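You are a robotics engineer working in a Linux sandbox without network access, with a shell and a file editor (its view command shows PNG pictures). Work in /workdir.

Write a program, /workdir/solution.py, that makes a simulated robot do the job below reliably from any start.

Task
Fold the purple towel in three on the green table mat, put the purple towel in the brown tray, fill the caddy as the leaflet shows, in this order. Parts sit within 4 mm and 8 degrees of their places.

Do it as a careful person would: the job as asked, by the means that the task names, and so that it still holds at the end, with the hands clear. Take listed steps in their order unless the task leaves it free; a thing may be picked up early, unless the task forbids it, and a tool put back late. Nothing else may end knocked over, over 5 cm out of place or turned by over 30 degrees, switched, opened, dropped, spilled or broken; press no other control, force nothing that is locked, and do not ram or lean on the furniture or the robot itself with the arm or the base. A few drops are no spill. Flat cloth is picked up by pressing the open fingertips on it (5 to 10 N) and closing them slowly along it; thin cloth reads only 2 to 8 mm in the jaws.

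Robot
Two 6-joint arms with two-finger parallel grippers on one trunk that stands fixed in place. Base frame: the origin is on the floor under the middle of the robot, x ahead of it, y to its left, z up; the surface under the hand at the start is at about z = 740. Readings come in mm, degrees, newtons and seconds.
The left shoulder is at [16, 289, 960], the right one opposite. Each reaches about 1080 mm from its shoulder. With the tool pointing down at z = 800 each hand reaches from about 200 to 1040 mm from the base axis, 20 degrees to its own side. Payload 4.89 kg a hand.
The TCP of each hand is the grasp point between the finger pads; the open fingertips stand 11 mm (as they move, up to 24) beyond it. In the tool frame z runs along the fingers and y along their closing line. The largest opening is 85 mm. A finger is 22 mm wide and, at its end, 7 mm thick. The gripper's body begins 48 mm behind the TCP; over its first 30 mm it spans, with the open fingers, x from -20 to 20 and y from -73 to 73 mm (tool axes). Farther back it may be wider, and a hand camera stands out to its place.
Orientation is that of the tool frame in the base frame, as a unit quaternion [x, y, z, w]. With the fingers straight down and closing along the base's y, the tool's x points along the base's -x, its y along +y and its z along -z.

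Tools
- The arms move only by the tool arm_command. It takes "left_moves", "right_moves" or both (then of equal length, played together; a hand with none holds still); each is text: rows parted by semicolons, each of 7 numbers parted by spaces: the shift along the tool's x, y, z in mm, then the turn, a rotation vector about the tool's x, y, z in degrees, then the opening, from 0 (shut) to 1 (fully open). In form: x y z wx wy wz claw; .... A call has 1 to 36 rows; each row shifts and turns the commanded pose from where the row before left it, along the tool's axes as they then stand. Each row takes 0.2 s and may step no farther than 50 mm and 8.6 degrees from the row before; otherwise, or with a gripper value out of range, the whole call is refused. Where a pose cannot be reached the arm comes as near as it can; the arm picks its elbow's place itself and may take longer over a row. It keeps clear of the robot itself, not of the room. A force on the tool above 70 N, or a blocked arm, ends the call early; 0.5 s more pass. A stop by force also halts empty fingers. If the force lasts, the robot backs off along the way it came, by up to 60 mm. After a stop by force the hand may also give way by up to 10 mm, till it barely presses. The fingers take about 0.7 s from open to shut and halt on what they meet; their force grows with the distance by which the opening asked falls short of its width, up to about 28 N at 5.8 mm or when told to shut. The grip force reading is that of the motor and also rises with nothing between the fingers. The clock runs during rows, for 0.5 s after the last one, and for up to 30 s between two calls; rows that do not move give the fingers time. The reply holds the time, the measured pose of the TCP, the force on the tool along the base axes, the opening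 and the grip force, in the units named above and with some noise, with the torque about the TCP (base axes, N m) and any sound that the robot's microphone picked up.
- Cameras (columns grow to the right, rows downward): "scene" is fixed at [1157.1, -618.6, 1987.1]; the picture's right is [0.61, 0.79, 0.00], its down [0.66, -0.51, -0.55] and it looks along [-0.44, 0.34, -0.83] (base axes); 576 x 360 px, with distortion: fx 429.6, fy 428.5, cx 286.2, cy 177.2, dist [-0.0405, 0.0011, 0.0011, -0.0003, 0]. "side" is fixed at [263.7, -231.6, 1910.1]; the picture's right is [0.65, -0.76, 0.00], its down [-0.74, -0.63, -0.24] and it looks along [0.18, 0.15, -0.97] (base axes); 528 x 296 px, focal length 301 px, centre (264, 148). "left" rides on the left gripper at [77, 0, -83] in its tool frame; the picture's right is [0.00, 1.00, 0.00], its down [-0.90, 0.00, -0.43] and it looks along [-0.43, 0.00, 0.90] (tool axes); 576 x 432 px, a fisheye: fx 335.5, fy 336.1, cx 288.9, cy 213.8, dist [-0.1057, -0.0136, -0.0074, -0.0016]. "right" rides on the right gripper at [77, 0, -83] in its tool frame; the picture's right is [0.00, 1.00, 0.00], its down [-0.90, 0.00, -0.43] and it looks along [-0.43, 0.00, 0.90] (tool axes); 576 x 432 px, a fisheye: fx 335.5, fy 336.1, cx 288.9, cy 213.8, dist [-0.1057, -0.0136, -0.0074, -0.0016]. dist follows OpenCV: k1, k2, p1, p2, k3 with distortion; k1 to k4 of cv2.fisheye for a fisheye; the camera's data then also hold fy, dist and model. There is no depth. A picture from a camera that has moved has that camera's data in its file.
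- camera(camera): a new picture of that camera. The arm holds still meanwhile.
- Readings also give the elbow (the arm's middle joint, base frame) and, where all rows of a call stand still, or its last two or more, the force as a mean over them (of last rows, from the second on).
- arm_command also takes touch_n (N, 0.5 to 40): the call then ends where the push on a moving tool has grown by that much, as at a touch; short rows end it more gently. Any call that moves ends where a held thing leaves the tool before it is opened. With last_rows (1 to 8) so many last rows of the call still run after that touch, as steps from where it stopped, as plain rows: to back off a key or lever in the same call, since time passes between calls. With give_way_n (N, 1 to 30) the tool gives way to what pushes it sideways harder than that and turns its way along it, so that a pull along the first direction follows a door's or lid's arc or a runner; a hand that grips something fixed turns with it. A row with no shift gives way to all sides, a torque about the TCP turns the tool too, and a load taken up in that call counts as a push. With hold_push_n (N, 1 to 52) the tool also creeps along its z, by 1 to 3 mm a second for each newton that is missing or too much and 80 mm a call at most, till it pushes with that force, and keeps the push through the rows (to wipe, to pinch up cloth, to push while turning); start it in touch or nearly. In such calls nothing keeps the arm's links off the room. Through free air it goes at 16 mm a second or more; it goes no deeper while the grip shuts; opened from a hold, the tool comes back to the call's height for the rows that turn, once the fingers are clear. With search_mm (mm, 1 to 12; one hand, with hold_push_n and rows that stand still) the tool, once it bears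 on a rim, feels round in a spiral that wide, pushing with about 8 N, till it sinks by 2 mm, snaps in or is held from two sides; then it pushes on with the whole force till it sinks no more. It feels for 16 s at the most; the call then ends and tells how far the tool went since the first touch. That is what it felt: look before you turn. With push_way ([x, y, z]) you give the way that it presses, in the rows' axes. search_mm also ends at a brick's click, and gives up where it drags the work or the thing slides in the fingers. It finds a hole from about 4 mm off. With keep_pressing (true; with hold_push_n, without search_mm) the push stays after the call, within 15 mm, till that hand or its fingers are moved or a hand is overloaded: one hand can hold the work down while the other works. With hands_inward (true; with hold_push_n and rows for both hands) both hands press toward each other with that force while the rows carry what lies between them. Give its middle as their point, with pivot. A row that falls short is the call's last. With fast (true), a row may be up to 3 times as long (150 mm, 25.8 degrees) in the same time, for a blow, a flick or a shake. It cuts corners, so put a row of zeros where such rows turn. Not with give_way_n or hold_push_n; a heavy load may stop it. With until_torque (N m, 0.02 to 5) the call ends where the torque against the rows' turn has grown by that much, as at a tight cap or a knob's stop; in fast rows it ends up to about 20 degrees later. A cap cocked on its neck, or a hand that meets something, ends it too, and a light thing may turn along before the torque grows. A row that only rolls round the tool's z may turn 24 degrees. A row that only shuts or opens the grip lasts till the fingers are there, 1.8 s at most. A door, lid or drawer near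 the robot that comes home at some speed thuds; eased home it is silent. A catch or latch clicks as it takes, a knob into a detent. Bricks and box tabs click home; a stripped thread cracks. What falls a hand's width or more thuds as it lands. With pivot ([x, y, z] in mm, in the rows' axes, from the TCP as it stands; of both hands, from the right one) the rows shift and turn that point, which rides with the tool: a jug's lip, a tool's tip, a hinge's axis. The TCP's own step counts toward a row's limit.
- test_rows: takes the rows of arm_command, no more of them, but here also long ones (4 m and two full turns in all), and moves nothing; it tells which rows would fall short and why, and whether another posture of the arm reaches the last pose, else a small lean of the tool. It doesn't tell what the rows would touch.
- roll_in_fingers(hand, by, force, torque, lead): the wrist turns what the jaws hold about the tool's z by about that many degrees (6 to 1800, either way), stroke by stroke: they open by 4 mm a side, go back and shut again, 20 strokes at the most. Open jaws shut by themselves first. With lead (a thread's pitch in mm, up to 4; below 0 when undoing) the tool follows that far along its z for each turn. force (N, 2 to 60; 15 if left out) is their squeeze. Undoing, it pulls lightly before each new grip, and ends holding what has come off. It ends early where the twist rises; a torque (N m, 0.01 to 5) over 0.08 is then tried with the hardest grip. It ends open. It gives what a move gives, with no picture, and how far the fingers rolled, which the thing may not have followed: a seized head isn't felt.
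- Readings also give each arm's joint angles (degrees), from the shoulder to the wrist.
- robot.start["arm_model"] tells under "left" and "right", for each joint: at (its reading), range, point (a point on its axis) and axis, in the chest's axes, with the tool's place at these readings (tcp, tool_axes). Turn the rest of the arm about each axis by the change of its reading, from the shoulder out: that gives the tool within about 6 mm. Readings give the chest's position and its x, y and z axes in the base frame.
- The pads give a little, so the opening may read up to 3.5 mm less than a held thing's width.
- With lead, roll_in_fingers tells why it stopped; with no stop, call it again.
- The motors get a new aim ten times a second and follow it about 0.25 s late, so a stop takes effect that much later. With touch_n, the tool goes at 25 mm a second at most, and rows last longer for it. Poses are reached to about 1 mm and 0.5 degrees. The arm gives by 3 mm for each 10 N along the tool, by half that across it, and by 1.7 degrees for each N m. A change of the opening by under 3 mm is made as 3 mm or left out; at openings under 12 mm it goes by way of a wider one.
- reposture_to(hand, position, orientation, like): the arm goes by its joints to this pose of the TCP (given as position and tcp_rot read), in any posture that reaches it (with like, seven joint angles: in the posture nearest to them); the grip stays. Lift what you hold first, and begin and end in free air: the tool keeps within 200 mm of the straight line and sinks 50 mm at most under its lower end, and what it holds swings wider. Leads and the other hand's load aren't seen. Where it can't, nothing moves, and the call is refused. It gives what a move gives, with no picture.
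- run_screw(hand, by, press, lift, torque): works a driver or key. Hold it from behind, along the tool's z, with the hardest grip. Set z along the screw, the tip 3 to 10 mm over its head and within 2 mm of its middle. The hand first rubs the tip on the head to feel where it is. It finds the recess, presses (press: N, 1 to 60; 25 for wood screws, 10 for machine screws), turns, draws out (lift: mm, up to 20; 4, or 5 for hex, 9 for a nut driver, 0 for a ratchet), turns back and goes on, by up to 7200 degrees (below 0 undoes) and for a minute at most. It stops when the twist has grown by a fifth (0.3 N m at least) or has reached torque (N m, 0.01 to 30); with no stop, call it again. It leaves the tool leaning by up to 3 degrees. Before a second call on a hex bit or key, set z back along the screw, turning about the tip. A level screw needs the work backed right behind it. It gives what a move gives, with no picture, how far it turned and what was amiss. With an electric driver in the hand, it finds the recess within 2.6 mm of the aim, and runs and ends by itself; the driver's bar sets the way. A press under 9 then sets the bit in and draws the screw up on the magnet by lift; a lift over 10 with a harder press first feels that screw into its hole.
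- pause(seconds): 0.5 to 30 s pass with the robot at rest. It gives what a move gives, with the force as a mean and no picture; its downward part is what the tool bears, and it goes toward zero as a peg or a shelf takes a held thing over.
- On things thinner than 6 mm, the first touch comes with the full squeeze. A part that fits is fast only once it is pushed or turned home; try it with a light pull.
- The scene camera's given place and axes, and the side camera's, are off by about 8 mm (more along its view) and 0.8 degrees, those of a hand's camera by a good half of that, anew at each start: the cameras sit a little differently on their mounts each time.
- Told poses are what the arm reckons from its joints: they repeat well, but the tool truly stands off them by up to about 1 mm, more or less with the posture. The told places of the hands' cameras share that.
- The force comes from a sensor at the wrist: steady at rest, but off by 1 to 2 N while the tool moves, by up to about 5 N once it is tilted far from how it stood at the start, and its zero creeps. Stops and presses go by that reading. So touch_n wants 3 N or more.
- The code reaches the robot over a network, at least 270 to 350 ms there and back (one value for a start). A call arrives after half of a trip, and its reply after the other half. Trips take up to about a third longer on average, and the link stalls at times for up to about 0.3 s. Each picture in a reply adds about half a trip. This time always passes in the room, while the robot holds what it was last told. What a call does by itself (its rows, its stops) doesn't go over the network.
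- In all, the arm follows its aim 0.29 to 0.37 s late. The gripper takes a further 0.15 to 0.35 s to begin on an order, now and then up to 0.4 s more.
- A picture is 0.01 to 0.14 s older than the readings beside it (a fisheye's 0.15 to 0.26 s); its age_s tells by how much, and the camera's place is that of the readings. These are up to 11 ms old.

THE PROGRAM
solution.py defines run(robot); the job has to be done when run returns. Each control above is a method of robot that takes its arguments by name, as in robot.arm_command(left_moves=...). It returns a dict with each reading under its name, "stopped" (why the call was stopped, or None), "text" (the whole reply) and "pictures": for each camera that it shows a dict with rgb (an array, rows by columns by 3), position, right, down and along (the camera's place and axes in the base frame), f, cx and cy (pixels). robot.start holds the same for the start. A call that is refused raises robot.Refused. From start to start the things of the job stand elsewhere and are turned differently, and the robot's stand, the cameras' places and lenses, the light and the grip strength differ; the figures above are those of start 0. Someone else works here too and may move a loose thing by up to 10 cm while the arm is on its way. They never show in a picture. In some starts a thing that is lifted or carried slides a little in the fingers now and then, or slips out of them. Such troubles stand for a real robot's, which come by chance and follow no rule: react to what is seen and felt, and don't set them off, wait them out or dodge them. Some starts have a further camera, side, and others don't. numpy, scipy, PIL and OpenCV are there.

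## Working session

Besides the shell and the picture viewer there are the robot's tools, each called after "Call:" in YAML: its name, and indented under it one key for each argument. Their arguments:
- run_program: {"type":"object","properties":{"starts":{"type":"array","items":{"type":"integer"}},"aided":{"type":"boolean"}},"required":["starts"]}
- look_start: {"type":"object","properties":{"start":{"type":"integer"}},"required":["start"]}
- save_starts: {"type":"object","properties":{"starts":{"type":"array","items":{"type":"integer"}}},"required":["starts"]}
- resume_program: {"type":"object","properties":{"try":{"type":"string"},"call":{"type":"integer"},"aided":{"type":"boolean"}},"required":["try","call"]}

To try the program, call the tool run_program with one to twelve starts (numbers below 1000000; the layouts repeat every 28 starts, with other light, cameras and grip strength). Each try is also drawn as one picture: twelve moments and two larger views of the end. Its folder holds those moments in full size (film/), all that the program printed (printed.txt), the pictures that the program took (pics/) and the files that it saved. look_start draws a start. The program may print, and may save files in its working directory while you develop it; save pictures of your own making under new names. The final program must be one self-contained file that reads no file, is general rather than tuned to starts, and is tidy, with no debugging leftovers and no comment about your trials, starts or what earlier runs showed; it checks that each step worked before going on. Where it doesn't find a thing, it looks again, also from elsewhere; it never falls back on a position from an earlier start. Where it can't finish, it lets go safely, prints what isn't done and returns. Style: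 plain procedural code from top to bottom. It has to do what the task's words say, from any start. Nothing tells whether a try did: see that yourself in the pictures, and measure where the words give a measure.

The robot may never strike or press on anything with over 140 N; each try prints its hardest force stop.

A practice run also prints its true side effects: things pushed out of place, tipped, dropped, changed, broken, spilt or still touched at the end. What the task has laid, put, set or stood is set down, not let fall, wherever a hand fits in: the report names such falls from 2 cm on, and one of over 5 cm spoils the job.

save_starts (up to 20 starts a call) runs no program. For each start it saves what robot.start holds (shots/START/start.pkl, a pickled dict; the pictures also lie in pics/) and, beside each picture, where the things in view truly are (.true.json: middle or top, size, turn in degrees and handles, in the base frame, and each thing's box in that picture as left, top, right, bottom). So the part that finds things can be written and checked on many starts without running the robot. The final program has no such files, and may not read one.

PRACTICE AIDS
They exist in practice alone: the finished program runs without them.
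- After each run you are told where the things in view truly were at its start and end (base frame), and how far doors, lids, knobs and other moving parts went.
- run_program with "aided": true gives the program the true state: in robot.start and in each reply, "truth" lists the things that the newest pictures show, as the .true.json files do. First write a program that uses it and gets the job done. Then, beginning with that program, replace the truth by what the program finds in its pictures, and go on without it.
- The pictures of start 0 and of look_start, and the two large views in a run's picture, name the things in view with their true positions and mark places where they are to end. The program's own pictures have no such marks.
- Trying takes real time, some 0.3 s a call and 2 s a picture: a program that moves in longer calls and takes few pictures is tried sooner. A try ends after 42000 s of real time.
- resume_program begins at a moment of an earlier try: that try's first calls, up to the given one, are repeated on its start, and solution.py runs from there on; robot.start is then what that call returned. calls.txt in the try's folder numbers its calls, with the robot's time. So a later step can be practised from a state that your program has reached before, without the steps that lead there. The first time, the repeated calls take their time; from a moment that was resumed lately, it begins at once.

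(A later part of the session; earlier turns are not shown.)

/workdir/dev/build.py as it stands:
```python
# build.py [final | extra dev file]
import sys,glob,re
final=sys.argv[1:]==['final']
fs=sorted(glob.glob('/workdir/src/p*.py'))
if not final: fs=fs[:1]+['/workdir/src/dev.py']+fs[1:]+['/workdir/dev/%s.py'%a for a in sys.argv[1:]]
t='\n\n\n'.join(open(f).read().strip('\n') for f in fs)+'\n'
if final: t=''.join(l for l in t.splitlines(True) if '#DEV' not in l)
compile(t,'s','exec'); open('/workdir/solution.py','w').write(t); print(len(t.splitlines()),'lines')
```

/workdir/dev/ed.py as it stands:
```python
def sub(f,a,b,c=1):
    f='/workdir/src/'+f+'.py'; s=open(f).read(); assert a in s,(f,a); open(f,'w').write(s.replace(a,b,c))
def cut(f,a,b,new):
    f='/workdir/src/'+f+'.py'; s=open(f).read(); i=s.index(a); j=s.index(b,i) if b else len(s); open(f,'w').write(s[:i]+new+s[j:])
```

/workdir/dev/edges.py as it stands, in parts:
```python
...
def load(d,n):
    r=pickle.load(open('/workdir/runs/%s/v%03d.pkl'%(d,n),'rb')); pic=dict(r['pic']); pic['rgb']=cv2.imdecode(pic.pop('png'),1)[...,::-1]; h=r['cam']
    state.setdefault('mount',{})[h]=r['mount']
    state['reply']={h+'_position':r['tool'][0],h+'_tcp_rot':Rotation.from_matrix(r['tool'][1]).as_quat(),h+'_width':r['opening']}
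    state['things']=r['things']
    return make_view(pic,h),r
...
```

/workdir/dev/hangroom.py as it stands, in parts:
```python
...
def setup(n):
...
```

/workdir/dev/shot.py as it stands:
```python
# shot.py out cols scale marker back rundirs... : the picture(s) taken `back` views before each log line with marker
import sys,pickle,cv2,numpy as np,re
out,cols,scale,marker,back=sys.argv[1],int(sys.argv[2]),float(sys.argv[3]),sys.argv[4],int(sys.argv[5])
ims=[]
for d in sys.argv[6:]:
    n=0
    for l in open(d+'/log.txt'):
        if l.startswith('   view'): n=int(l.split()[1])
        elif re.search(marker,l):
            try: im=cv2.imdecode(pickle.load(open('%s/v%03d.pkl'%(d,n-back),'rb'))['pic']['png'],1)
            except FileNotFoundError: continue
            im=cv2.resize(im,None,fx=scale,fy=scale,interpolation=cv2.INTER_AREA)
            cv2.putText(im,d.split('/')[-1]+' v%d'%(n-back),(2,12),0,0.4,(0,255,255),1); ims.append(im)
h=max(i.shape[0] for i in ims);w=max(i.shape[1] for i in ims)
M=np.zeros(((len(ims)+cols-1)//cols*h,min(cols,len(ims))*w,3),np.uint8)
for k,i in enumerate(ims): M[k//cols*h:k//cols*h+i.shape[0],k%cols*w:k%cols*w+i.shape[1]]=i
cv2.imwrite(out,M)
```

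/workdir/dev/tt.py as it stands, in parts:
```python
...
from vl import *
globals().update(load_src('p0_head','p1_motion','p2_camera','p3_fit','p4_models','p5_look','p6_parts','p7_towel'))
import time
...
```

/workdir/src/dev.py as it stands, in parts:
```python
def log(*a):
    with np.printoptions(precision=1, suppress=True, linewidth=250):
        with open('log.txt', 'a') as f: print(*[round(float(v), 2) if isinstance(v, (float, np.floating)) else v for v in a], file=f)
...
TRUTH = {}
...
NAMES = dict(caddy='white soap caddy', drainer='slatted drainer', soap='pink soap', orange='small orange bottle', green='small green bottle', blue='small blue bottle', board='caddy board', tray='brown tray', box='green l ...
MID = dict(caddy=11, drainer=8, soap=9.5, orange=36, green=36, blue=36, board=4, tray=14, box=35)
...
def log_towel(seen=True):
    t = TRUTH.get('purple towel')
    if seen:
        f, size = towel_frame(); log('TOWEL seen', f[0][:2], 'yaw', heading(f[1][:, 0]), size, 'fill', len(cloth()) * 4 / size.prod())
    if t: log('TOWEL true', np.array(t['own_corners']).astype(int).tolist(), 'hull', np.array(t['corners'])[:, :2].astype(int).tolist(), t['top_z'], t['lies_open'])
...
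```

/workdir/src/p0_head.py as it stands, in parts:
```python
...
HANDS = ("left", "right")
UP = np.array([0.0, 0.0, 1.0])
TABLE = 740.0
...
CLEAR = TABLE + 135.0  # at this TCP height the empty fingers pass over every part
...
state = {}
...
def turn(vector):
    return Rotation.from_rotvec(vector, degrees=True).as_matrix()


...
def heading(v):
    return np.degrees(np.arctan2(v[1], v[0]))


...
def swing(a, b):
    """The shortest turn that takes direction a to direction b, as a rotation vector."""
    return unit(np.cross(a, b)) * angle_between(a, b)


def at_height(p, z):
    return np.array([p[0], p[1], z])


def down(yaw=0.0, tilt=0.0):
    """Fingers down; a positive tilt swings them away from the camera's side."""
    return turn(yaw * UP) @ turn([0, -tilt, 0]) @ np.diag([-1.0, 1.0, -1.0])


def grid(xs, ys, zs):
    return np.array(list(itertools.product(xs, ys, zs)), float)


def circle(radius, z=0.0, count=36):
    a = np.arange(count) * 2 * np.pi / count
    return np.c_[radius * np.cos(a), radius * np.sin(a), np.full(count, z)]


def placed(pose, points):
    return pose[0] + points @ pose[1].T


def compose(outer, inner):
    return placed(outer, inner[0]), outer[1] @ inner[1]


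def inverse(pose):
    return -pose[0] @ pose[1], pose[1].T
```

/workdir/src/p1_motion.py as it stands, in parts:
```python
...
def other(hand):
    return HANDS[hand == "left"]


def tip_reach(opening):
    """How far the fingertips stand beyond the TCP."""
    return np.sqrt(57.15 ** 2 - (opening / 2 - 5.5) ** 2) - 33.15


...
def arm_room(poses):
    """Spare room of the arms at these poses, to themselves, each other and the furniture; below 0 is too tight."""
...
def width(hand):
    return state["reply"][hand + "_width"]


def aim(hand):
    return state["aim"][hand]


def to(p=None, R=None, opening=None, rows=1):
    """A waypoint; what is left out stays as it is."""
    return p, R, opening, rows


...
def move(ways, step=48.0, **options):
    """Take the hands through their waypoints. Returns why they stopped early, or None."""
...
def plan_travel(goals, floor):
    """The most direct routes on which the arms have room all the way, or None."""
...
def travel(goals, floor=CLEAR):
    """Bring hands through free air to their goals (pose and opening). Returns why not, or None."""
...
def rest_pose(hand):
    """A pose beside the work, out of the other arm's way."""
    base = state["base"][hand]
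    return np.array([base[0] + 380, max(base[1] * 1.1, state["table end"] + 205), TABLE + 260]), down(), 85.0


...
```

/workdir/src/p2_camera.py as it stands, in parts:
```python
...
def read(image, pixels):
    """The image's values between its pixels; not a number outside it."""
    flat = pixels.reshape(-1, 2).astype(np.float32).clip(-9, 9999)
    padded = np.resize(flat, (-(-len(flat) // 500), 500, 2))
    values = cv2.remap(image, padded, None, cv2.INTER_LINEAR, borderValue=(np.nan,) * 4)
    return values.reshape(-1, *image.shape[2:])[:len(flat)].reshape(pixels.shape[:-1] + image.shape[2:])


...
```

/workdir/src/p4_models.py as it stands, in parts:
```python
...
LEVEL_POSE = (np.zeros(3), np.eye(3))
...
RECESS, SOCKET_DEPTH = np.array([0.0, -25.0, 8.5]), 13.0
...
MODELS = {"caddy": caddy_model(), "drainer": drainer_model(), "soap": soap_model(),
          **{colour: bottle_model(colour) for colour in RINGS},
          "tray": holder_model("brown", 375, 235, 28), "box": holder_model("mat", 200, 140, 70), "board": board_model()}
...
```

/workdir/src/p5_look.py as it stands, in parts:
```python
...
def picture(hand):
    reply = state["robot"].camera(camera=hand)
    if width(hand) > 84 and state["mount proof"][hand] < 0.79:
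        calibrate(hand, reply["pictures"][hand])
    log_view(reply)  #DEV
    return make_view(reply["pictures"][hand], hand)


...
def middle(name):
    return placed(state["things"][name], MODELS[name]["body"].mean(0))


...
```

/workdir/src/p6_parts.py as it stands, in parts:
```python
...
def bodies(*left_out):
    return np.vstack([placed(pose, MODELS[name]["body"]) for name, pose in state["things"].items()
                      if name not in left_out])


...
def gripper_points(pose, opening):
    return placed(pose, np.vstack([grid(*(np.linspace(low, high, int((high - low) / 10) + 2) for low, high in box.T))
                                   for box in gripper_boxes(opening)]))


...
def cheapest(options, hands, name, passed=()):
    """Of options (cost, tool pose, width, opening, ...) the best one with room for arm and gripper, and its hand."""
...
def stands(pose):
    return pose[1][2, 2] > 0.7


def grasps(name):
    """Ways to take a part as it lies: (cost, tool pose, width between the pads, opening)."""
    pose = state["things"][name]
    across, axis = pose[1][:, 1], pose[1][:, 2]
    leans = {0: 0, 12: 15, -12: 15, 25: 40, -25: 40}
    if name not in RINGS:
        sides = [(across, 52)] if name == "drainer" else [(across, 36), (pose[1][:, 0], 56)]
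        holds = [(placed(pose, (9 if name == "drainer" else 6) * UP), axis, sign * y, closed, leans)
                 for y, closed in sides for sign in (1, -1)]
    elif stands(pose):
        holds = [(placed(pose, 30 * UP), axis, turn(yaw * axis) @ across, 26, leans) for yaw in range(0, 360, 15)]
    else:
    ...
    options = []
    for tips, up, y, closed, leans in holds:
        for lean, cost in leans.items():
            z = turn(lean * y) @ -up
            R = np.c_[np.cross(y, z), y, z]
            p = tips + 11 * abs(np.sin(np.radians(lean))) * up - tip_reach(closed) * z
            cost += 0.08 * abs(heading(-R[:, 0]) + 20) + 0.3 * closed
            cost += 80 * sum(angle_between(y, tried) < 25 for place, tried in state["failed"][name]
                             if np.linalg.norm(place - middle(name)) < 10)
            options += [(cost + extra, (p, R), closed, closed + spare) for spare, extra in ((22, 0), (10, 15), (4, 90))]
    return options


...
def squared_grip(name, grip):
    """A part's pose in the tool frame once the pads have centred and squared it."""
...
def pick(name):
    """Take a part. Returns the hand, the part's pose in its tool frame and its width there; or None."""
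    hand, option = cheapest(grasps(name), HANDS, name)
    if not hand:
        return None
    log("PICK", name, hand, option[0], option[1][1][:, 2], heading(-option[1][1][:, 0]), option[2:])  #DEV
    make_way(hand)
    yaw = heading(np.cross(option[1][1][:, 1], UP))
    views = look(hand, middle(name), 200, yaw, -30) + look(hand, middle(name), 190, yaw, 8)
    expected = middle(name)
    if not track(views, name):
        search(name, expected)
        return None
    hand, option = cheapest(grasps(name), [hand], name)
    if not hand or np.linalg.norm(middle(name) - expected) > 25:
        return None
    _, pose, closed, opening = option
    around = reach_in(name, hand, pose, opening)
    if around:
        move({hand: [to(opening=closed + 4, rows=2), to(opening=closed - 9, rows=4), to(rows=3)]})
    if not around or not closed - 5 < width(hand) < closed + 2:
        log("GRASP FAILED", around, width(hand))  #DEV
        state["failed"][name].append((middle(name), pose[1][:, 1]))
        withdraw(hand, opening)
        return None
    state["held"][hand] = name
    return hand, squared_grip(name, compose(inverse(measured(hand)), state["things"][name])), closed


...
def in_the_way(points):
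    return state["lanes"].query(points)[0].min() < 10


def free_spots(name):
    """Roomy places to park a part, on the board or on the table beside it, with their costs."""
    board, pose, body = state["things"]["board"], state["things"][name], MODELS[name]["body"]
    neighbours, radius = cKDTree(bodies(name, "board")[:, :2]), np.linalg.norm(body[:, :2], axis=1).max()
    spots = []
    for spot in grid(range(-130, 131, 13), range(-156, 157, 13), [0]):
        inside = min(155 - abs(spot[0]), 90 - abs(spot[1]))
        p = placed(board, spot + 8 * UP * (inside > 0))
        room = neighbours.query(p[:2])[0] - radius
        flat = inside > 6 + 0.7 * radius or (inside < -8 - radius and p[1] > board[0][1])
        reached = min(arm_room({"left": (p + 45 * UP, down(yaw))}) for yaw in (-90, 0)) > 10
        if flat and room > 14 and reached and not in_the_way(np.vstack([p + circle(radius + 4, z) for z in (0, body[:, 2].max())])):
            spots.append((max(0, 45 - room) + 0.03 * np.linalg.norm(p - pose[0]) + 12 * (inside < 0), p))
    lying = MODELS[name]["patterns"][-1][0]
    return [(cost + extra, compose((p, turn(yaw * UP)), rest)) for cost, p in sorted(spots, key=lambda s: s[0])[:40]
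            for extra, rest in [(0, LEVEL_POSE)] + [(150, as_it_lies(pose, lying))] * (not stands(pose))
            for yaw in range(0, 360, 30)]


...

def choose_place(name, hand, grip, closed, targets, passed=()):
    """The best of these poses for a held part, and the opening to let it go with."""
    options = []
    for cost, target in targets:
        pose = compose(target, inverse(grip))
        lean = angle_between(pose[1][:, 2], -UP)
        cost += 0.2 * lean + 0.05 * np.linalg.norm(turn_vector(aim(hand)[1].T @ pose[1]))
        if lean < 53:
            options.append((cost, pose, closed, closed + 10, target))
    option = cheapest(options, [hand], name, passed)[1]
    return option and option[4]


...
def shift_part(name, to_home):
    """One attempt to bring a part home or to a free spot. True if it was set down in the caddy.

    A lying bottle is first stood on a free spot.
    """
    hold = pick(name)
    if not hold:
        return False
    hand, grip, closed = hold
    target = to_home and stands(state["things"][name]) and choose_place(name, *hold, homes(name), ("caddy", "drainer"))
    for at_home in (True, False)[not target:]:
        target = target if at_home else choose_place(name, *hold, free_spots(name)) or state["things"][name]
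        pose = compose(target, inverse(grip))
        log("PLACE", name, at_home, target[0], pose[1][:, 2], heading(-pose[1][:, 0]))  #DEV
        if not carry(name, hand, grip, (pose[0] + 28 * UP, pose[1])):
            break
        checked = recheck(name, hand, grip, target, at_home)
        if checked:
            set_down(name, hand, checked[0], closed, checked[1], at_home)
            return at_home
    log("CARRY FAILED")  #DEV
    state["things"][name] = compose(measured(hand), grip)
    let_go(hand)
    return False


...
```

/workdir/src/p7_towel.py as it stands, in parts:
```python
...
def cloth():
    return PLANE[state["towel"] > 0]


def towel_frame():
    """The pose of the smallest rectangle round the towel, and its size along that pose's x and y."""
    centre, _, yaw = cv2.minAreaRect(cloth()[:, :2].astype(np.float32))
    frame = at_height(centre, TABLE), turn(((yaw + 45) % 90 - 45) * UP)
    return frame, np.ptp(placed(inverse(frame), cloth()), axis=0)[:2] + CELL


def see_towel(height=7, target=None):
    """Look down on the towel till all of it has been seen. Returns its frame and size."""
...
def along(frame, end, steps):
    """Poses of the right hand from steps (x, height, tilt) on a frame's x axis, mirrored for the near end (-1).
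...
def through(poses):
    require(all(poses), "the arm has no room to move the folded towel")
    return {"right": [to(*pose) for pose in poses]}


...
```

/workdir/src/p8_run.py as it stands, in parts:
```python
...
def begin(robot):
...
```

View /tmp/a.png

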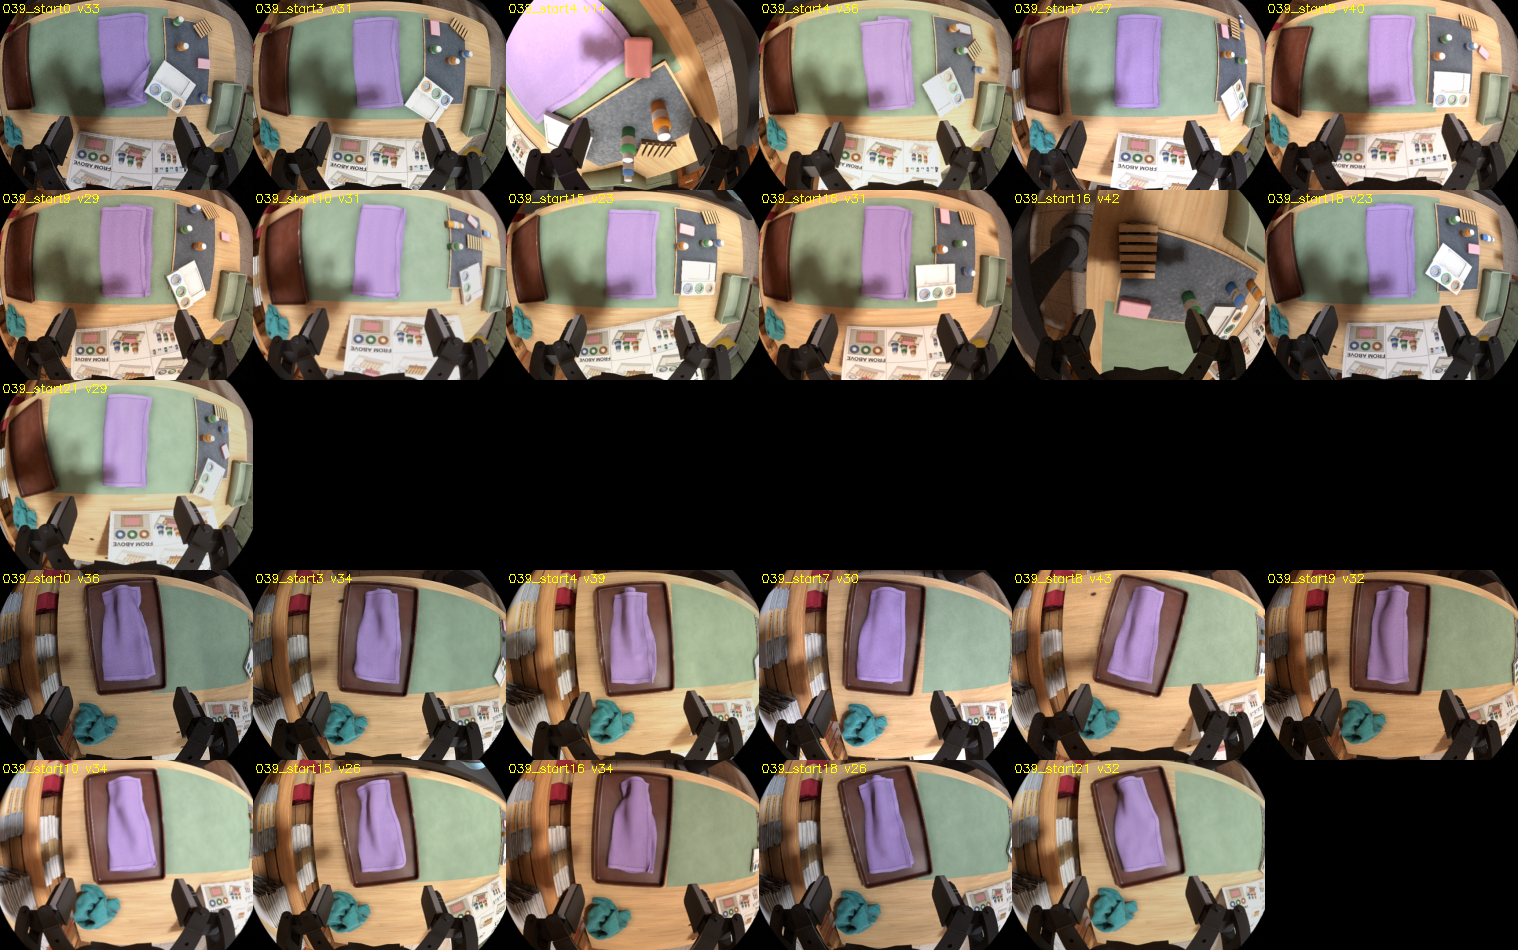

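```bash
cd /workdir && sed -n '/^PICK blue/,/^PICK orange/p' runs/039_start7/log.txt | grep -vE "view|caddy|home\? (green|soap|drainer)|seated (green|soap|drainer)" | grep -E "^[A-Z]|^   [a-su-z]|stopped" | sed -E 's/ e \[[^]]*\]//g; s/  +/ /g' | cut -c1-170; echo; sed -n '/^PICK drainer/,/^PICK soap/p' runs/039_start16/log.txt | grep -vE "view|found caddy" | grep -E "^[A-Z]|^   [a-su-z]|stopped" | sed -E 's/ e \[[^]]*\]//g; s/  +/ /g' | cut -c1-170
```

```text
PICK blue left 159.19 [ 0. -0. -1.] -2.66 (26, 48)
 detect blue [(0.38, 1.0), (0.38, 0.76), (0.38, 0.69), (0.96, 1.0), (0.97, 1.0), (0.44, 0.75), (0.9, 0.61), (0.95, 0.95)]
 found blue [335.3 266.5 753.1] tilt 89.9 yaw -148.26 ERR [ 0.3 -0.5 0.1] dtilt -0.1 dyaw 0
 last look 0.95 [-0. 0.3 0. ]
PLACE blue False [445.9 249.9 761.2] [-0. -0. -1.] -0.0
 in hand 0.85 [0.3 0.1 0.8] [-0. 0.9 -0. ]
 felt blue [409.8 250.3 789.3] tilt 89.89 yaw -110.09 ERR [0.8 0.3 0.3] dtilt -0.11 dyaw 0
 seen blue [409.5 250.4 789.1] tilt 88.96 yaw -164.44 ERR [0.5 0.4 0.1] dtilt -1.04 dyaw 0
 t=518.3 l [413.9 250.5 776.2] F [ 0.1 0.2 -0.5] w 25.6 {'touch_n': 4} stopped in row 6 (left hand): the force on the tool changed by as much as was asked; the c 
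 set down True -0.3
PICK blue left 159.39 [-0. 0. -1.] -0.11 (26, 48)
 detect blue [(0.38, 1.0), (0.34, 0.84), (0.29, 0.71), (0.14, 0.6), (0.85, 1.0), (0.34, 0.76), (0.54, 0.65), (0.4, 0.62), (0.86, 0.95)]
 found blue [410.2 250.1 760.5] tilt 89.78 yaw -137.25 ERR [ 0.2 0.1 -0.5] dtilt -0.22 dyaw 0
 last look 0.74 [0. 0.2 0. ]
PLACE blue False [484.9 249.9 761.2] [ 0. 0. -1.] -0.0
 in hand 0.84 [ 0.3 -0.1 0.1] [0. 0.8 0. ]
 felt blue [449.8 250.2 789.4] tilt 90.01 yaw -82.49 ERR [0.8 0.2 0.4] dtilt 0.01 dyaw 0
 seen blue [449.5 250.1 789.8] tilt 89.16 yaw -174.65 ERR [0.5 0.1 0.8] dtilt -0.84 dyaw 0
 t=551.0 l [453.6 249.4 776.2] F [ 0. -0.3 0.4] w 25.6 {'touch_n': 4} stopped in row 6 (left hand): the force on the tool changed by as much as was asked; the c 
 set down True -0.39
PICK blue left 159.42 [-0. -0. -1.] 0.23 (26, 48)
 detect blue [(0.42, 1.0), (0.31, 0.98), (0.35, 0.78), (0.18, 0.67), (0.9, 1.0), (0.51, 1.0), (0.41, 0.76), (0.9, 0.95)]
 found blue [448.4 249.3 761.7] tilt 89.73 yaw -160.46 ERR [0.4 0.3 0.7] dtilt -0.27 dyaw 0
 last look 0.86 [0. 0.4 0. ]
PLACE blue False [523.9 249.9 761.2] [-0. 0. -1.] 0.0
 in hand 0.82 [-0. 0.1 0.9] [-0. 0.8 0. ]
 felt blue [487.9 249.5 788.8] tilt 90.08 yaw -79.79 ERR [-0.1 0.5 0.8] dtilt 0.08 dyaw 0
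 seen blue [488. 249.6 788.4] tilt 89.25 yaw -149.75 ERR [-0. 0.6 0.4] dtilt -0.75 dyaw 0
 t=583.8 l [492.2 249.8 776.7] F [ 0.7 -0.4 0.6] w 25.6 {'touch_n': 4} stopped in row 6 (left hand): the force on the tool changed by as much as was asked; the c 
 set down True 0.42
PICK blue right 19.41 [ 0.7 0. -0.7] 0.11 (26, 48)
 detect blue [(0.44, 1.0), (0.41, 0.88), (0.41, 0.69), (0.31, 0.67), (0.56, 1.0), (0.89, 0.97), (0.49, 0.75), (0.39, 0.64), (0.88, 0.95)]
 found blue [486.7 248.4 761.9] tilt 89.34 yaw 111.16 ERR [-1.3 -1.6 0.9] dtilt -0.66 dyaw 0
 last look 0.27 [-0.2 4. 0. ]
GRASP FAILED False 48.0
PICK blue right 33.8 [ 0.7 -0. -0.8] 179.95 (26, 48)
 detect blue [(0.36, 1.0), (0.32, 0.89), (0.4, 0.74), (0.34, 0.67), (0.88, 1.0), (0.51, 0.74), (0.89, 0.64), (0.35, 0.63), (0.36, 0.95)]
 found blue [421.9 225.2 760.8] tilt 91.63 yaw 53.49 ERR [ 0.9 0.2 -0.2] dtilt 1.63 dyaw 0
PICK blue left 161.12 [ 0. 0. -1.] 21.51 (26, 48)
 detect blue [(0.45, 1.0), (0.34, 0.93), (0.36, 0.76), (0.31, 0.74), (0.88, 1.0), (0.46, 0.75), (0.87, 0.95)]
 found blue [421.1 224.9 761.7] tilt 89.98 yaw -70.47 ERR [ 0.1 -0.1 0.7] dtilt -0.02 dyaw 0
 last look 0.79 [-0.3 -0.1 0. ]
PLACE blue False [480.1 254.9 761.2] [-0. 0. -1.] 30.0
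 in hand 0.79 [ 0.4 -0.5 0.9] [-0. 0.9 0. ]
 felt blue [449.1 237.4 789.6] tilt 90.01 yaw -58.63 ERR [0.1 0.4 0.6] dtilt 0.01 dyaw 0
 seen blue [449. 236.8 789.2] tilt 89.14 yaw -115.71 ERR [-0. -0.2 0.2] dtilt -0.86 dyaw 0
 t=654.4 l [452.2 238.5 777.6] F [ 0.3 -0.3 -0.3] w 25.6 {'touch_n': 4} stopped in row 6 (left hand): the force on the tool changed by as much as was asked; the c 
 set down True 0.25
PICK blue right 21.79 [ 0.6 0.3 -0.7] 29.91 (26, 48)
 detect blue [(0.34, 1.0), (0.35, 0.74), (0.25, 0.67), (0.25, 0.62), (0.88, 1.0), (0.43, 0.88), (0.88, 0.71), (0.49, 0.62), (0.87, 0.95)]
 found blue [448.1 233.5 762.3] tilt 89.43 yaw -104.01 ERR [-0.9 -1.5 1.3] dtilt -0.57 dyaw 0
 last look 0.65 [-2.4 -1.2 0. ]
PLACE blue False [474.9 249.9 748.2] [-0.6 0.4 -0.7] -30.78
 in hand 0.4 [ 3.1 -0.3 3.4] [ 0. 5. -0.]
 felt blue [475.9 250.7 812.9] tilt 0.25 yaw 149.95 ERR [ 0.9 -1.3 0.9] dtilt -0.75 dyaw 0
 seen blue [474.5 251.2 812.7] tilt 5.1 yaw 149.98 ERR [-0.5 -0.8 0.7] dtilt 4.1 dyaw 0
 t=700.9 r [490. 240.8 796.1] F [-1.1 -1.6 -2.3] w 25.9 {'touch_n': 4} stopped in row 5 (right hand): the force on the tool changed by as much as was asked; the 
 set down True 1.07
PICK blue left 8.2 [-0. -0. -1.] -15.03 (26, 48)
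 detect blue [(0.68, 1.0), (0.37, 1.0), (0.23, 0.94), (0.15, 0.93), (0.14, 0.91), (0.69, 0.95)]
 found blue [474.8 250.5 784.1] tilt 0.33 yaw 0.04 ERR [0.8 0.5 0.1] dtilt 0.33 dyaw 0
 last look 0.69 [-0.3 0.1 0. ]
PLACE blue True [703. 254. 756.7] [ 0. -0. -1.] 52.26
 in hand 0.73 [ 0.5 -0.1 0.4] [ 0. -0.2 0. ]
 felt blue [703.5 254.5 820.7] tilt 1.06 yaw 67.41 ERR [ 0.5 1.5 -0.3] dtilt 0.06 dyaw 0
 seen blue [703.2 253.9 820.4] tilt 1.03 yaw 67.41 ERR [ 0.2 0.9 -0.6] dtilt 0.03 dyaw 0
 t=747.6 l [702.3 255.5 810.6] F [-0.1 -0.7 0.4] w 25.9 {'touch_n': 4} stopped in row 12 (left hand): the force on the tool changed by as much as was asked; the 
 set down True 0.41
 home? blue 0.79 [-0.7 -0.2 0.2] [0.1 0.1 0. ]
 seated blue [702.4 253.8 793. ] tilt 0.78 yaw 37.3 ERR [ 0.4 -0.2 -0. ] dtilt 0.78 dyaw 0
PICK orange left 8.21 [-0. 0. -1.] -14.86 (26, 48)

PICK drainer left 20.16 [-0.1 -0. -1. ] -77.02 (52, 74)
 detect drainer [(0.69, 1.0), (0.92, 1.0), (0.76, 1.0), (0.61, 1.0), (0.91, 0.95)]
 found drainer [404.7 285.6 755.9] tilt 0.35 yaw 102.18 ERR [-0.3 -0.4 -0.1] dtilt 0.35 dyaw 0.18
 last look 0.89 [0. 0.1 0. ]
PLACE drainer True [621.8 149.7 757.5] [-0. -0. -1.] -84.78
 t=498.1 l [489.8 237.8 872.5] F [-0.7 -1.6 -0.1] w 44.6 stopped in row 5 (left hand): the held thing left the tool; the commanded pose is now the 
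CARRY FAILED
PICK drainer left 20.43 [-0. -0. -1.] -80.34 (52, 74)
 detect drainer [(0.75, 1.0), (0.92, 1.0), (0.76, 1.0), (0.64, 1.0), (0.2, 0.95)]
 found drainer [414.8 277. 756.2] tilt 0.57 yaw 102.31 ERR [-0.2 -0. 0.2] dtilt 0.57 dyaw 0.31
PICK drainer left 20.22 [ 0. -0. -1.] -77.69 (52, 74)
 detect drainer [(0.62, 1.0), (0.74, 1.0), (0.89, 1.0), (0.68, 1.0), (0.89, 0.95)]
 found drainer [414.9 277. 755.9] tilt 0.15 yaw 102.2 ERR [-0.1 -0. -0.1] dtilt 0.15 dyaw 0.2
 last look 0.91 [0.1 0.1 0. ]
PLACE drainer True [621.8 149.7 757.5] [-0. -0. -1.] -84.78
 in hand 0.97 [-0.3 -0.1 -0.1] [ 0. -0.5 0. ]
 felt drainer [622.1 149.8 793.7] tilt 1.02 yaw 95.27 ERR [ 0.1 -0.2 -0.3] dtilt 0.02 dyaw 0.27
 seen drainer [622. 149.5 793.8] tilt 1.23 yaw 95.28 ERR [-0. -0.5 -0.2] dtilt 0.23 dyaw 0.28
 caddy again 0.98 [ 0.1 -0.3 0. ]
 t=536.5 l [622.5 149.8 786.6] F [-0.3 0.1 0.8] w 52.1 {'touch_n': 4} stopped in row 8 (left hand): the force on the tool changed by as much as was asked; the c 
 set down True -0.37
 caddy again 0.89 [1. 0.3 0. ]
 home? drainer 0.95 [-0.1 0.2 -0.2] [ 0.5 0.3 -0.2]
 seated drainer [623.1 149.9 765.4] tilt 0.25 yaw -85.16 ERR [ 0.1 -0.1 0.4] dtilt 0.25 dyaw -0.16
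PICK soap left 12.38 [-0. 0. -1.] -0.21 (36, 58)
```

```bash
cd /workdir && cat > /tmp/e.py <<'E'
import sys; sys.path.insert(0,'/workdir/dev')
from ed import *
sub('p6_parts','''def grasps(name):
    """Ways to take a part as it lies: (cost, tool pose, width between the pads, opening)."""
    pose = state["things"][name]
''','''def grasps(name, pose=None):
    """Ways to take a part as it lies, or in another pose: (cost, tool pose, width between the pads, opening)."""
    pose = pose or state["things"][name]
''')
sub('p6_parts','if np.linalg.norm(place - middle(name)) < 10)','if np.linalg.norm(place - pose[0]) < 10)')
sub('p6_parts','state["failed"][name].append((middle(name), pose[1][:, 1]))','state["failed"][name].append((state["things"][name][0], pose[1][:, 1]))')
cut('p6_parts','def free_spots(','def choose_place','''def free_spots(name, rest=LEVEL_POSE):
    """Poses with room to park a part, on the board or on the table beside it, with their costs; the best first."""
    board, body = state["things"]["board"], placed(rest, MODELS[name]["body"])
    neighbours, radius = cKDTree(bodies(name, "board")[:, :2]), np.linalg.norm(body[:, :2], axis=1).max()
    envelope = np.vstack([circle(radius + 4, z) for z in (0, body[:, 2].max())])
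    spots = []
    for spot in grid(range(-130, 131, 13), range(-156, 157, 13), [0]):
        inside = min(155 - abs(spot[0]), 90 - abs(spot[1]))
        p = placed(board, spot + 8 * UP * (inside > 0))
        room = neighbours.query(p[:2])[0] - radius
        flat = inside > 6 + 0.7 * radius or inside < -8 - radius
        if flat and room > 14 and not in_the_way(p + envelope):
            if min(arm_room({"left": (p + 45 * UP, down(yaw))}) for yaw in (-90, 0)) > 10:
                off_board = (inside < 0) * (12 if p[1] > board[0][1] else 60)
                spots.append((max(0, 45 - room) + 0.03 * np.linalg.norm(p - middle(name)) + off_board, p))
    return [(cost, compose((p, turn(yaw * UP)), rest)) for cost, p in sorted(spots, key=lambda spot: spot[0])[:40]
            for yaw in range(0, 360, 30)]


def handier_spots(name):
    """Poses to lay a lying bottle in, from which it can be taken aslant and stood up."""
    R, lying = state["things"][name][1], MODELS[name]["patterns"][-1][0]
    R = turn(-heading(R[:, 2]) * UP) @ R
    spots = free_spots(name, (lying[0], turn(swing(R[:, 2], lying[1][:, 2])) @ R))
    handy = ((cost, pose) for cost, pose in spots
             if cheapest([option for option in grasps(name, pose) if option[0] < 100], ["left"], name)[0])
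    return list(itertools.islice(handy, 30))


def parking_place(name, hold):
    return (choose_place(name, *hold, free_spots(name)) or choose_place(name, *hold, handier_spots(name))
            or state["things"][name])


''')
sub('p6_parts','choose_place(name, *hold, free_spots(name)) or state["things"][name]\n','parking_place(name, hold)\n')
E
python3 /tmp/e.py; python3 dev/build.py; cat > dev/lying.py <<'E'
# plan-only check: a bottle knocked over at random places must get stood up within two picks
import sys,time; sys.path.insert(0,'/workdir/dev')
from hangroom import *
S.log=lambda *a:None
rng=np.random.default_rng(int(sys.argv[1])); res=[]
for n in range(28):
    mat,T=setup(n)
    for nm,N in S.NAMES.items():
        if N in T and nm!='tray': t=T[N]; state['things'][nm]=(np.array(t['centre'])-S.MID[nm]*UP,turn((t['yaw']+90*(nm in('board','box')))*UP))
    if 'board' not in state['things'] or 'caddy' not in state['things']: continue
    out=[]
    for k in range(3):
        lanes=placed(mat,grid(np.arange(-155,155,5),np.arange(-226,226,5),[5])) if k==0 else gripper_points(compose(state["things"]["caddy"], (RECESS + 30 * UP, down())), 62)
        state['lanes']=cKDTree(lanes)
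        while 1:
            c=at_height(state['things']['board'][0]+rng.uniform((-210,-170,0),(100,140,0)),748)
            pose=compose((c,turn(rng.uniform(0,360)*UP)),MODELS['blue']['patterns'][-1][0])
            if cKDTree(bodies('blue','board')[:,:2]).query(placed(pose,MODELS['blue']['body'])[:,:2])[0].min()>8: break
        state['things']['blue']=pose; seq=''; t0=time.time()
        for i in range(5):
            hand,o=cheapest(grasps('blue'),HANDS,'blue')
            if not hand: seq+='X'; break
            state['aim']={hand:(*o[1],20),other(hand):rest_pose(other(hand))}
            grip=squared_grip('blue',compose(inverse(o[1]),state['things']['blue']))
            tg=parking_place('blue',(hand,grip,26)); seq+=hand[0]
            tp=compose(tg,inverse(grip))
            if not plan_travel({hand:(tp[0]+28*UP,tp[1],20)},CLEAR): seq+='!'
            state['things']['blue']=tg
            if stands(tg): break
        out.append(seq+'(%d)'%(time.time()-t0))
    res.append('%d:'%n+','.join(out))
print(' '.join(res))
E
python3 dev/lying.py 0
```

```text
1568 lines
0:l(0),r(0),ll(2) 1:r(0),l(0),l(0) 2:l(0),l(0),l(0) 3:ll(3),ll(3),ll(3) 4:X(0),ll(4),l(0) 5:ll(2),l(0),ll(2) 6:lllll(1),ll(2),l(0) 7:l(0),ll(2),l(0) 8:l(0),ll(4),ll(4) 9:l(0),l(0),l(0) 10:ll(1),l(0),ll(1) 11:l(0),l(0),ll(2) 12:ll(1),ll(1),ll(1) 13:l(0),X(0),r(0) 14:ll(1),ll(1),l(0) 15:l(0),ll(3),l(0) 16:ll(3),ll(4),l(0) 17:ll(2),ll(1),ll(2) 18:X(0),ll(2),ll(2) 19:X(0),ll(2),l(0) 20:ll(3),ll(3),l(0) 21:ll(2),l(0),l(0) 22:l(0),ll(2),r(0) 23:l(0),l(0),l(0) 24:ll(2),ll(2),r(1) 25:ll(2),ll(2),ll(2) 26:ll(2),X(0),l(0) 27:X(0),ll(4),ll(4)
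```

```bash
cd /workdir && python3 dev/shot.py /tmp/a.png 3 0.85 'IN TRAY' 0 runs/039_start{16,21,9} ; grep -h -B1 "IN TRAY" runs/03[59]*/log.txt | grep "TOWEL true" | python3 -c "
import sys,re,numpy as np
for l in sys.stdin:
    a,b=l[10:].split('hull'); h=np.array(eval(b[:b.rindex(']')+1])); s=np.linalg.norm(h-np.roll(h,1,0),axis=1); print(np.sort(s).astype(int),b.split()[-2:],end='; ')
"; ls runs/039_start16; tail -c 700 runs/039_start16/calls.txt; python3 -c "
import pickle;print(pickle.load(open('runs/039_start16/v034.pkl','rb'))['truth']['purple towel'])"
```

```text
[ 90 137 281 287] ['796.0', '0.3']; [ 89 159 287 293] ['792.0', '0.32']; [ 70 134 275 293] ['804.0', '0.26']; [ 99 140 280 296] ['794.0', '0.29']; [ 91 147 268 286] ['800.0', '0.28']; [104 127 276 285] ['792.0', '0.29']; [ 94 127 276 291] ['795.0', '0.26']; [ 84 154 279 294] ['804.0', '0.29']; [ 78 153 279 283] ['798.0', '0.3']; [ 94 141 282 286] ['800.0', '0.28']; [119 167 282 291] ['792.0', '0.33']; [ 99 147 287 295] ['789.0', '0.3']; [108 141 277 292] ['791.0', '0.3']; [ 86 140 267 286] ['796.0', '0.28']; [107 134 280 291] ['795.0', '0.29']; [ 82 132 279 294] ['799.0', '0.28']; [101 136 268 292] ['788.0', '0.3']; [100 133 284 287] ['801.0', '0.31']; [104 145 286 291] ['785.0', '0.31']; [ 90 141 287 301] ['796.0', '0.29']; [ 97 133 282 285] ['794.0', '0.28']; calls.txt
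film
film.png
log.txt
pics
printed.txt
solution.py
v001.pkl
v002.pkl
v003.pkl
v004.pkl
v005.pkl
v006.pkl
v007.pkl
v008.pkl
v009.pkl
v010.pkl
v011.pkl
v012.pkl
v013.pkl
v014.pkl
v015.pkl
v016.pkl
v017.pkl
v018.pkl
v019.pkl
v020.pkl
v021.pkl
v022.pkl
v023.pkl
v024.pkl
v025.pkl
v026.pkl
v027.pkl
v028.pkl
v029.pkl
v030.pkl
v031.pkl
v032.pkl
v033.pkl
v034.pkl
v035.pkl
v036.pkl
v037.pkl
v038.pkl
v039.pkl
v040.pkl
v041.pkl
v042.pkl
v043.pkl
v044.pkl
v045.pkl
v046.pkl
v047.pkl
v048.pkl
v049.pkl
v050.pkl
v051.pkl
v052.pkl
v053.pkl
v054.pkl
v055.pkl
v056.pkl
v057.pkl
v058.pkl
v059.pkl
v060.pkl
v061.pkl
v062.pkl
v063.pkl
v064.pkl
v065.pkl
v066.pkl
v067.pkl
v068.pkl
v069.pkl
v070.pkl
v071.pkl
v072.pkl
v073.pkl
v074.pkl
v075.pkl
58.1 s camera
283 660.2 s arm_command
284 663.6 s arm_command
285 664.8 s arm_command
286 668.0 s arm_command
287 670.3 s arm_command
288 670.7 s camera
289 675.2 s arm_command
290 675.5 s camera
291 678.9 s arm_command
292 679.2 s camera
293 681.7 s arm_command
294 682.0 s camera
295 684.1 s arm_command
296 685.3 s arm_command
297 686.6 s pause
298 687.0 s camera
299 691.1 s arm_command
300 694.3 s arm_command
301 697.4 s arm_command
302 698.7 s pause
303 699.0 s camera
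304 701.1 s arm_command
305 704.6 s arm_command
306 706.0 s pause
307 707.2 s arm_command
308 710.4 s arm_command
309 712.7 s arm_command
310 713.0 s camera
311 717.5 s arm_command
312 717.9 s camera
313 721.6 s arm_command
{'name': 'purple towel', 'centre': [532.0, -504.0, 760.0], 'corners': [[398.0, -544.0, 758.0], [662.0, -585.0, 763.0], [681.0, -446.0, 765.0], [395.0, -458.0, 748.0]], 'top_z': 796.0, 'own_corners': [[395.0, -458.0, 748.0], [671.0, -462.0, 781.0], [667.0, -567.0, 754.0], [395.0, -537.0, 753.0]], 'lies_open': 0.28}
```

View /tmp/a.png

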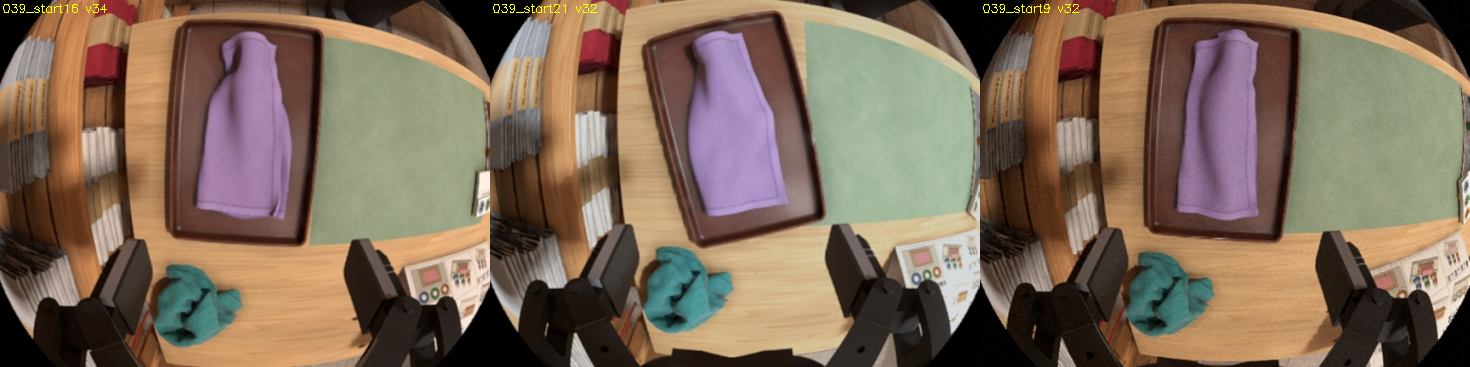

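```bash
cd /workdir && for s in 16 21 9; do grep -B12 "IN TRAY" runs/039_start$s/log.txt | grep "t=" | sed -E 's/  +/ /g' | cut -c1-120; t=$(grep -B12 "IN TRAY" runs/039_start$s/log.txt | grep -o "t=[0-9.]*" | tail -1 | cut -c3-); grep " $t s" runs/039_start$s/calls.txt; done; cat > dev/x8.py <<'E'
def shape():
    t = TRUTH['purple towel']; h = np.array(t['corners']); log('SHAPE', np.sort(np.linalg.norm(h - np.roll(h, 1, 0), axis=1)).astype(int), t['top_z'], t['lies_open'])
def smooth(end, inset, force):
    frame = towel_frame()[0]
    x, y, _ = placed(inverse(frame), cloth()).T
    hold = np.percentile(end * x, 98) - inset
    frame = placed(frame, np.array([0, np.median(y[abs(end * x - hold) < 10]), 0])), frame[1]
    above, near, touching = along(frame, end, [(hold, z, 0) for z in (CLEAR - TABLE, 85, 45)])
    travel({"right": (*above, 14.0)})
    move(through([near]), 20)
    move(through([touching]), 5, touch_n=5)
    move({"right": [to(rows=4), to(opening=85, rows=12), to(rows=2)]}, hold_push_n=force)
    move(through([above]), 30)
def run(robot):
    begin(robot)
    see_towel(20, at_height(aim('right')[0], TABLE)); shape()
    for inset in (35, 35, 90):
        smooth(1, inset, 6)
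        see_towel(20); shape()
E
python3 dev/build.py x8
```

```text
 t=410.9 r [ 667.7 -518.5 1061.9] e [-0.1 -1.9 -3.1] F [ 1.3 1.8 -2.7] w 13.9 
 t=416.4 r [ 449.3 -502.5 811.3] e [-2. -0.3 -1.7] F [ 0.4 0.4 -0.5] w 13.9 
 t=418.6 r [ 420.9 -500.1 786.1] e [-0.4 0.1 1.1] F [3.9 0.5 5. ] w 13.9 
 t=420.2 r [ 420.5 -500.3 785.7] e [-0.8 -0.1 0.7] F [4. 1.3 5.9] w 13.9 {'hold_push_n': 7} 
 t=427.9 r [ 420.1 -500.3 874.7] e [-0.3 0. -0.3] F [-0.1 0.3 -1. ] w 85.1 
 t=430.5 r [ 577.5 -507.6 1110.4] e [ 2.6 -0.7 -2.4] F [-0.3 0.8 -1.4] w 85.1 
162 430.5 s arm_command
 t=357.2 r [ 689.2 -533.2 1062.7] e [-0.7 -1.7 -2.3] F [-0.3 0.7 -1.3] w 16.3 
 t=362.8 r [ 477.5 -584.3 812.2] e [-1.5 -1.8 -0.8] F [0. 0.4 0.1] w 16.3 
 t=365.0 r [ 448.7 -590.9 785.2] e [-1.1 -1.3 0.2] F [1.9 0.6 2.8] w 16.1 
 t=366.6 r [ 448.7 -590.8 784. ] e [-1.1 -1.2 -1. ] F [1.1 0.9 5.4] w 16.1 {'hold_push_n': 7} 
 t=374.1 r [ 447.8 -590.9 874.5] e [-0.9 -0.1 -0.5] F [-0.1 0.6 -0.2] w 85.2 
 t=376.8 r [ 600.8 -568.3 1111.7] e [ 0.2 -1. -1.1] F [-0.2 0.1 -0.4] w 85.2 
142 376.8 s arm_command
 t=368.7 r [ 630.2 -653.8 1066.3] e [-3. 0.4 1.3] F [ 1.2 1. -2.8] w 12.9 
 t=374.5 r [ 414.4 -637.4 814.7] e [-2.4 -0.3 1.7] F [ 0.7 -0.6 -0.9] w 12.9 
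 t=376.7 r [ 385. -634.3 787.8] e [-1.9 0.4 2.8] F [ 1.5 -0.4 1.7] w 12.9 
 t=378.4 r [ 384.5 -634.4 786. ] e [-2.4 0.3 1. ] F [2. 0. 4.] w 12.9 {'hold_push_n': 7} 
 t=386.6 r [ 384.2 -634.4 874.9] e [-0.2 0. -0.1] F [-0.6 -0.2 -0.2] w 84.7 
 t=389.2 r [ 539.5 -643.7 1112.5] e [ 0.7 -1.4 -0.3] F [ 0.5 -0.5 -0.5] w 84.7 
142 389.2 s arm_command
1589 lines
```

Call:
resume_program:
  try: "039_start16"
  call: 162
  aided: true

```text
start 16: the program ran to its end; ended at 498 s after 28 calls; force stops 0; side effects: none; picture: runs/040_start16/film.png
truly, at the start (base frame, mm): purple towel middle [555.0, -109.0, 743.0], its own corners [[399.0, -333.0, 744.0], [697.0, -336.0, 743.0], [705.0, 106.0, 745.0], [407.0, 109.0, 742.0]], 100% lying open; green table mat top [555.0, -110.0, 740.0], turned -90.0 degrees; tray top [540.0, -508.0, 745.0], turned -94.0 degrees; white soap caddy middle [647.0, 152.0, 759.0], turned -85.0 degrees; slatted drainer middle [405.0, 286.0, 756.0], turned 102.0 degrees; pink soap middle [422.0, 180.0, 757.0], turned 0.0 degrees; small orange bottle middle [540.0, 152.0, 784.0], turned -107.0 degrees; small green bottle middle [413.0, 98.0, 781.0], turned 20.0 degrees; small blue bottle middle [604.0, 263.0, 784.0], turned -64.0 degrees; green linen box middle [634.0, 424.0, 775.0], turned -87.0 degrees; caddy board middle [540.0, 235.0, 744.0], turned -90.0 degrees; brown tray middle [540.0, -508.0, 754.0], turned -94.0 degrees; leaflet middle [912.0, 57.0, 873.0], turned -90.0 degrees
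truly, at the end (base frame, mm): purple towel middle [534.0, -498.0, 760.0], its own corners [[395.0, -458.0, 748.0], [674.0, -445.0, 778.0], [668.0, -562.0, 755.0], [392.0, -529.0, 755.0]], 28% lying open; green table mat top [555.0, -110.0, 740.0], turned -90.0 degrees; tray top [540.0, -508.0, 745.0], turned -94.0 degrees; white soap caddy middle [647.0, 152.0, 759.0], turned -85.0 degrees; slatted drainer middle [405.0, 286.0, 756.0], turned 102.0 degrees; pink soap middle [422.0, 180.0, 757.0], turned 0.0 degrees; small orange bottle middle [540.0, 152.0, 784.0], turned -107.0 degrees; small green bottle middle [514.0, 222.0, 784.0], turned 19.0 degrees; small blue bottle middle [604.0, 263.0, 784.0], turned -64.0 degrees; green linen box middle [634.0, 424.0, 775.0], turned -87.0 degrees; caddy board middle [540.0, 235.0, 744.0], turned -90.0 degrees; brown tray middle [540.0, -508.0, 754.0], turned -94.0 degrees; banded pack of pillowcases middle [478.0, -886.0, 967.0], turned 179.0 degrees; banded pack of pillowcases middle [478.0, -886.0, 932.0], turned -178.0 degrees
```

```bash
cd /workdir; d=$(ls -d runs/040*); grep -E "SHAPE|hold_push|touch_n" $d/log.txt | sed -E 's/ e \[[^]]*\]//g; s/  +/ /g' | cut -c1-120; python3 dev/shot.py /tmp/a.png 4 0.66 'SHAPE' 0 $d
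```

```text
SHAPE [ 86 140 267 286] 796.0 0.28
 t=442.6 r [ 638.4 -514.9 785.2] F [0. 0.5 0.3] w 13.9 {'touch_n': 5} 
 t=448.8 r [ 638.7 -515.1 767.3] F [-0.9 -0.3 2.4] w 85.1 {'hold_push_n': 6} 
SHAPE [ 86 145 268 287] 796.0 0.29
 t=462.0 r [ 636.6 -514.4 784.2] F [-0.4 1. 0.2] w 14.5 {'touch_n': 5} 
 t=473.4 r [ 636.7 -514. 767.3] F [-0.4 0.2 3.4] w 85.1 {'hold_push_n': 6} 
SHAPE [ 86 146 267 287] 796.0 0.29
 t=486.6 r [ 582.4 -506.9 784.7] F [0.1 0.8 0.1] w 14.5 {'touch_n': 5} 
 t=491.4 r [ 582.4 -506.9 766.6] F [-1.1 0.1 2.9] w 85.1 {'hold_push_n': 6} 
SHAPE [ 81 144 269 288] 796.0 0.28
```

View /tmp/a.png

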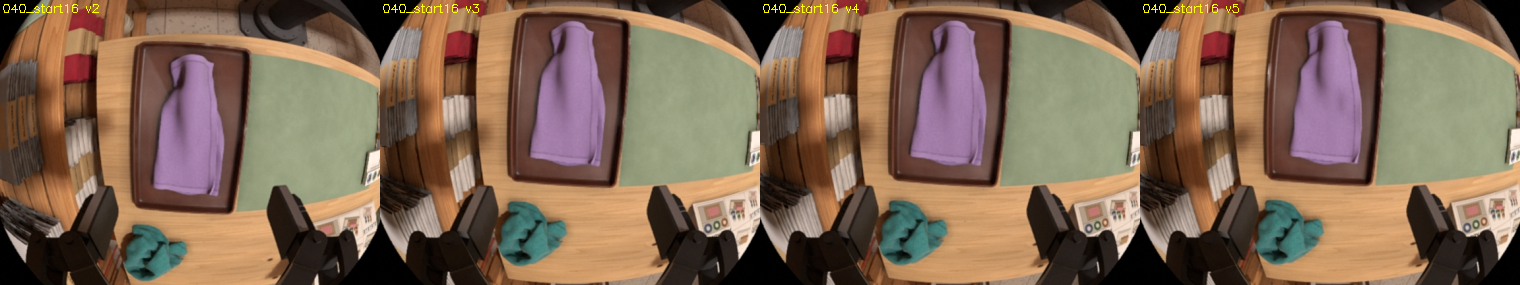

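```bash
cd /workdir && sed -i 's/smooth(1, inset, 6)/smooth(-1, inset, 6)/' dev/x8.py && python3 - <<'E'
s=open('/workdir/dev/x8.py').read()
s=s.replace('''    move({"right": [to(rows=4), to(opening=85, rows=12), to(rows=2)]}, hold_push_n=force)
    move(through([above]), 30)''','''    move({"right": [to(rows=4)]}, hold_push_n=force)
    picture("right"); log("PIC")
    (p, R, _), gathered = aim("right"), max(width("right"), 11)
    move({"right": [to(p + (tip_reach(gathered) - tip_reach(w)) * R[:, 2], opening=w) for w in np.linspace(gathered, 85, 12)]})
    picture("right"); log("PIC"); log_towel(False)
    move(through([above]), 30)''')
open('/workdir/dev/x8.py','w').write(s)
E
python3 dev/build.py x8
```

```text
1593 lines
```

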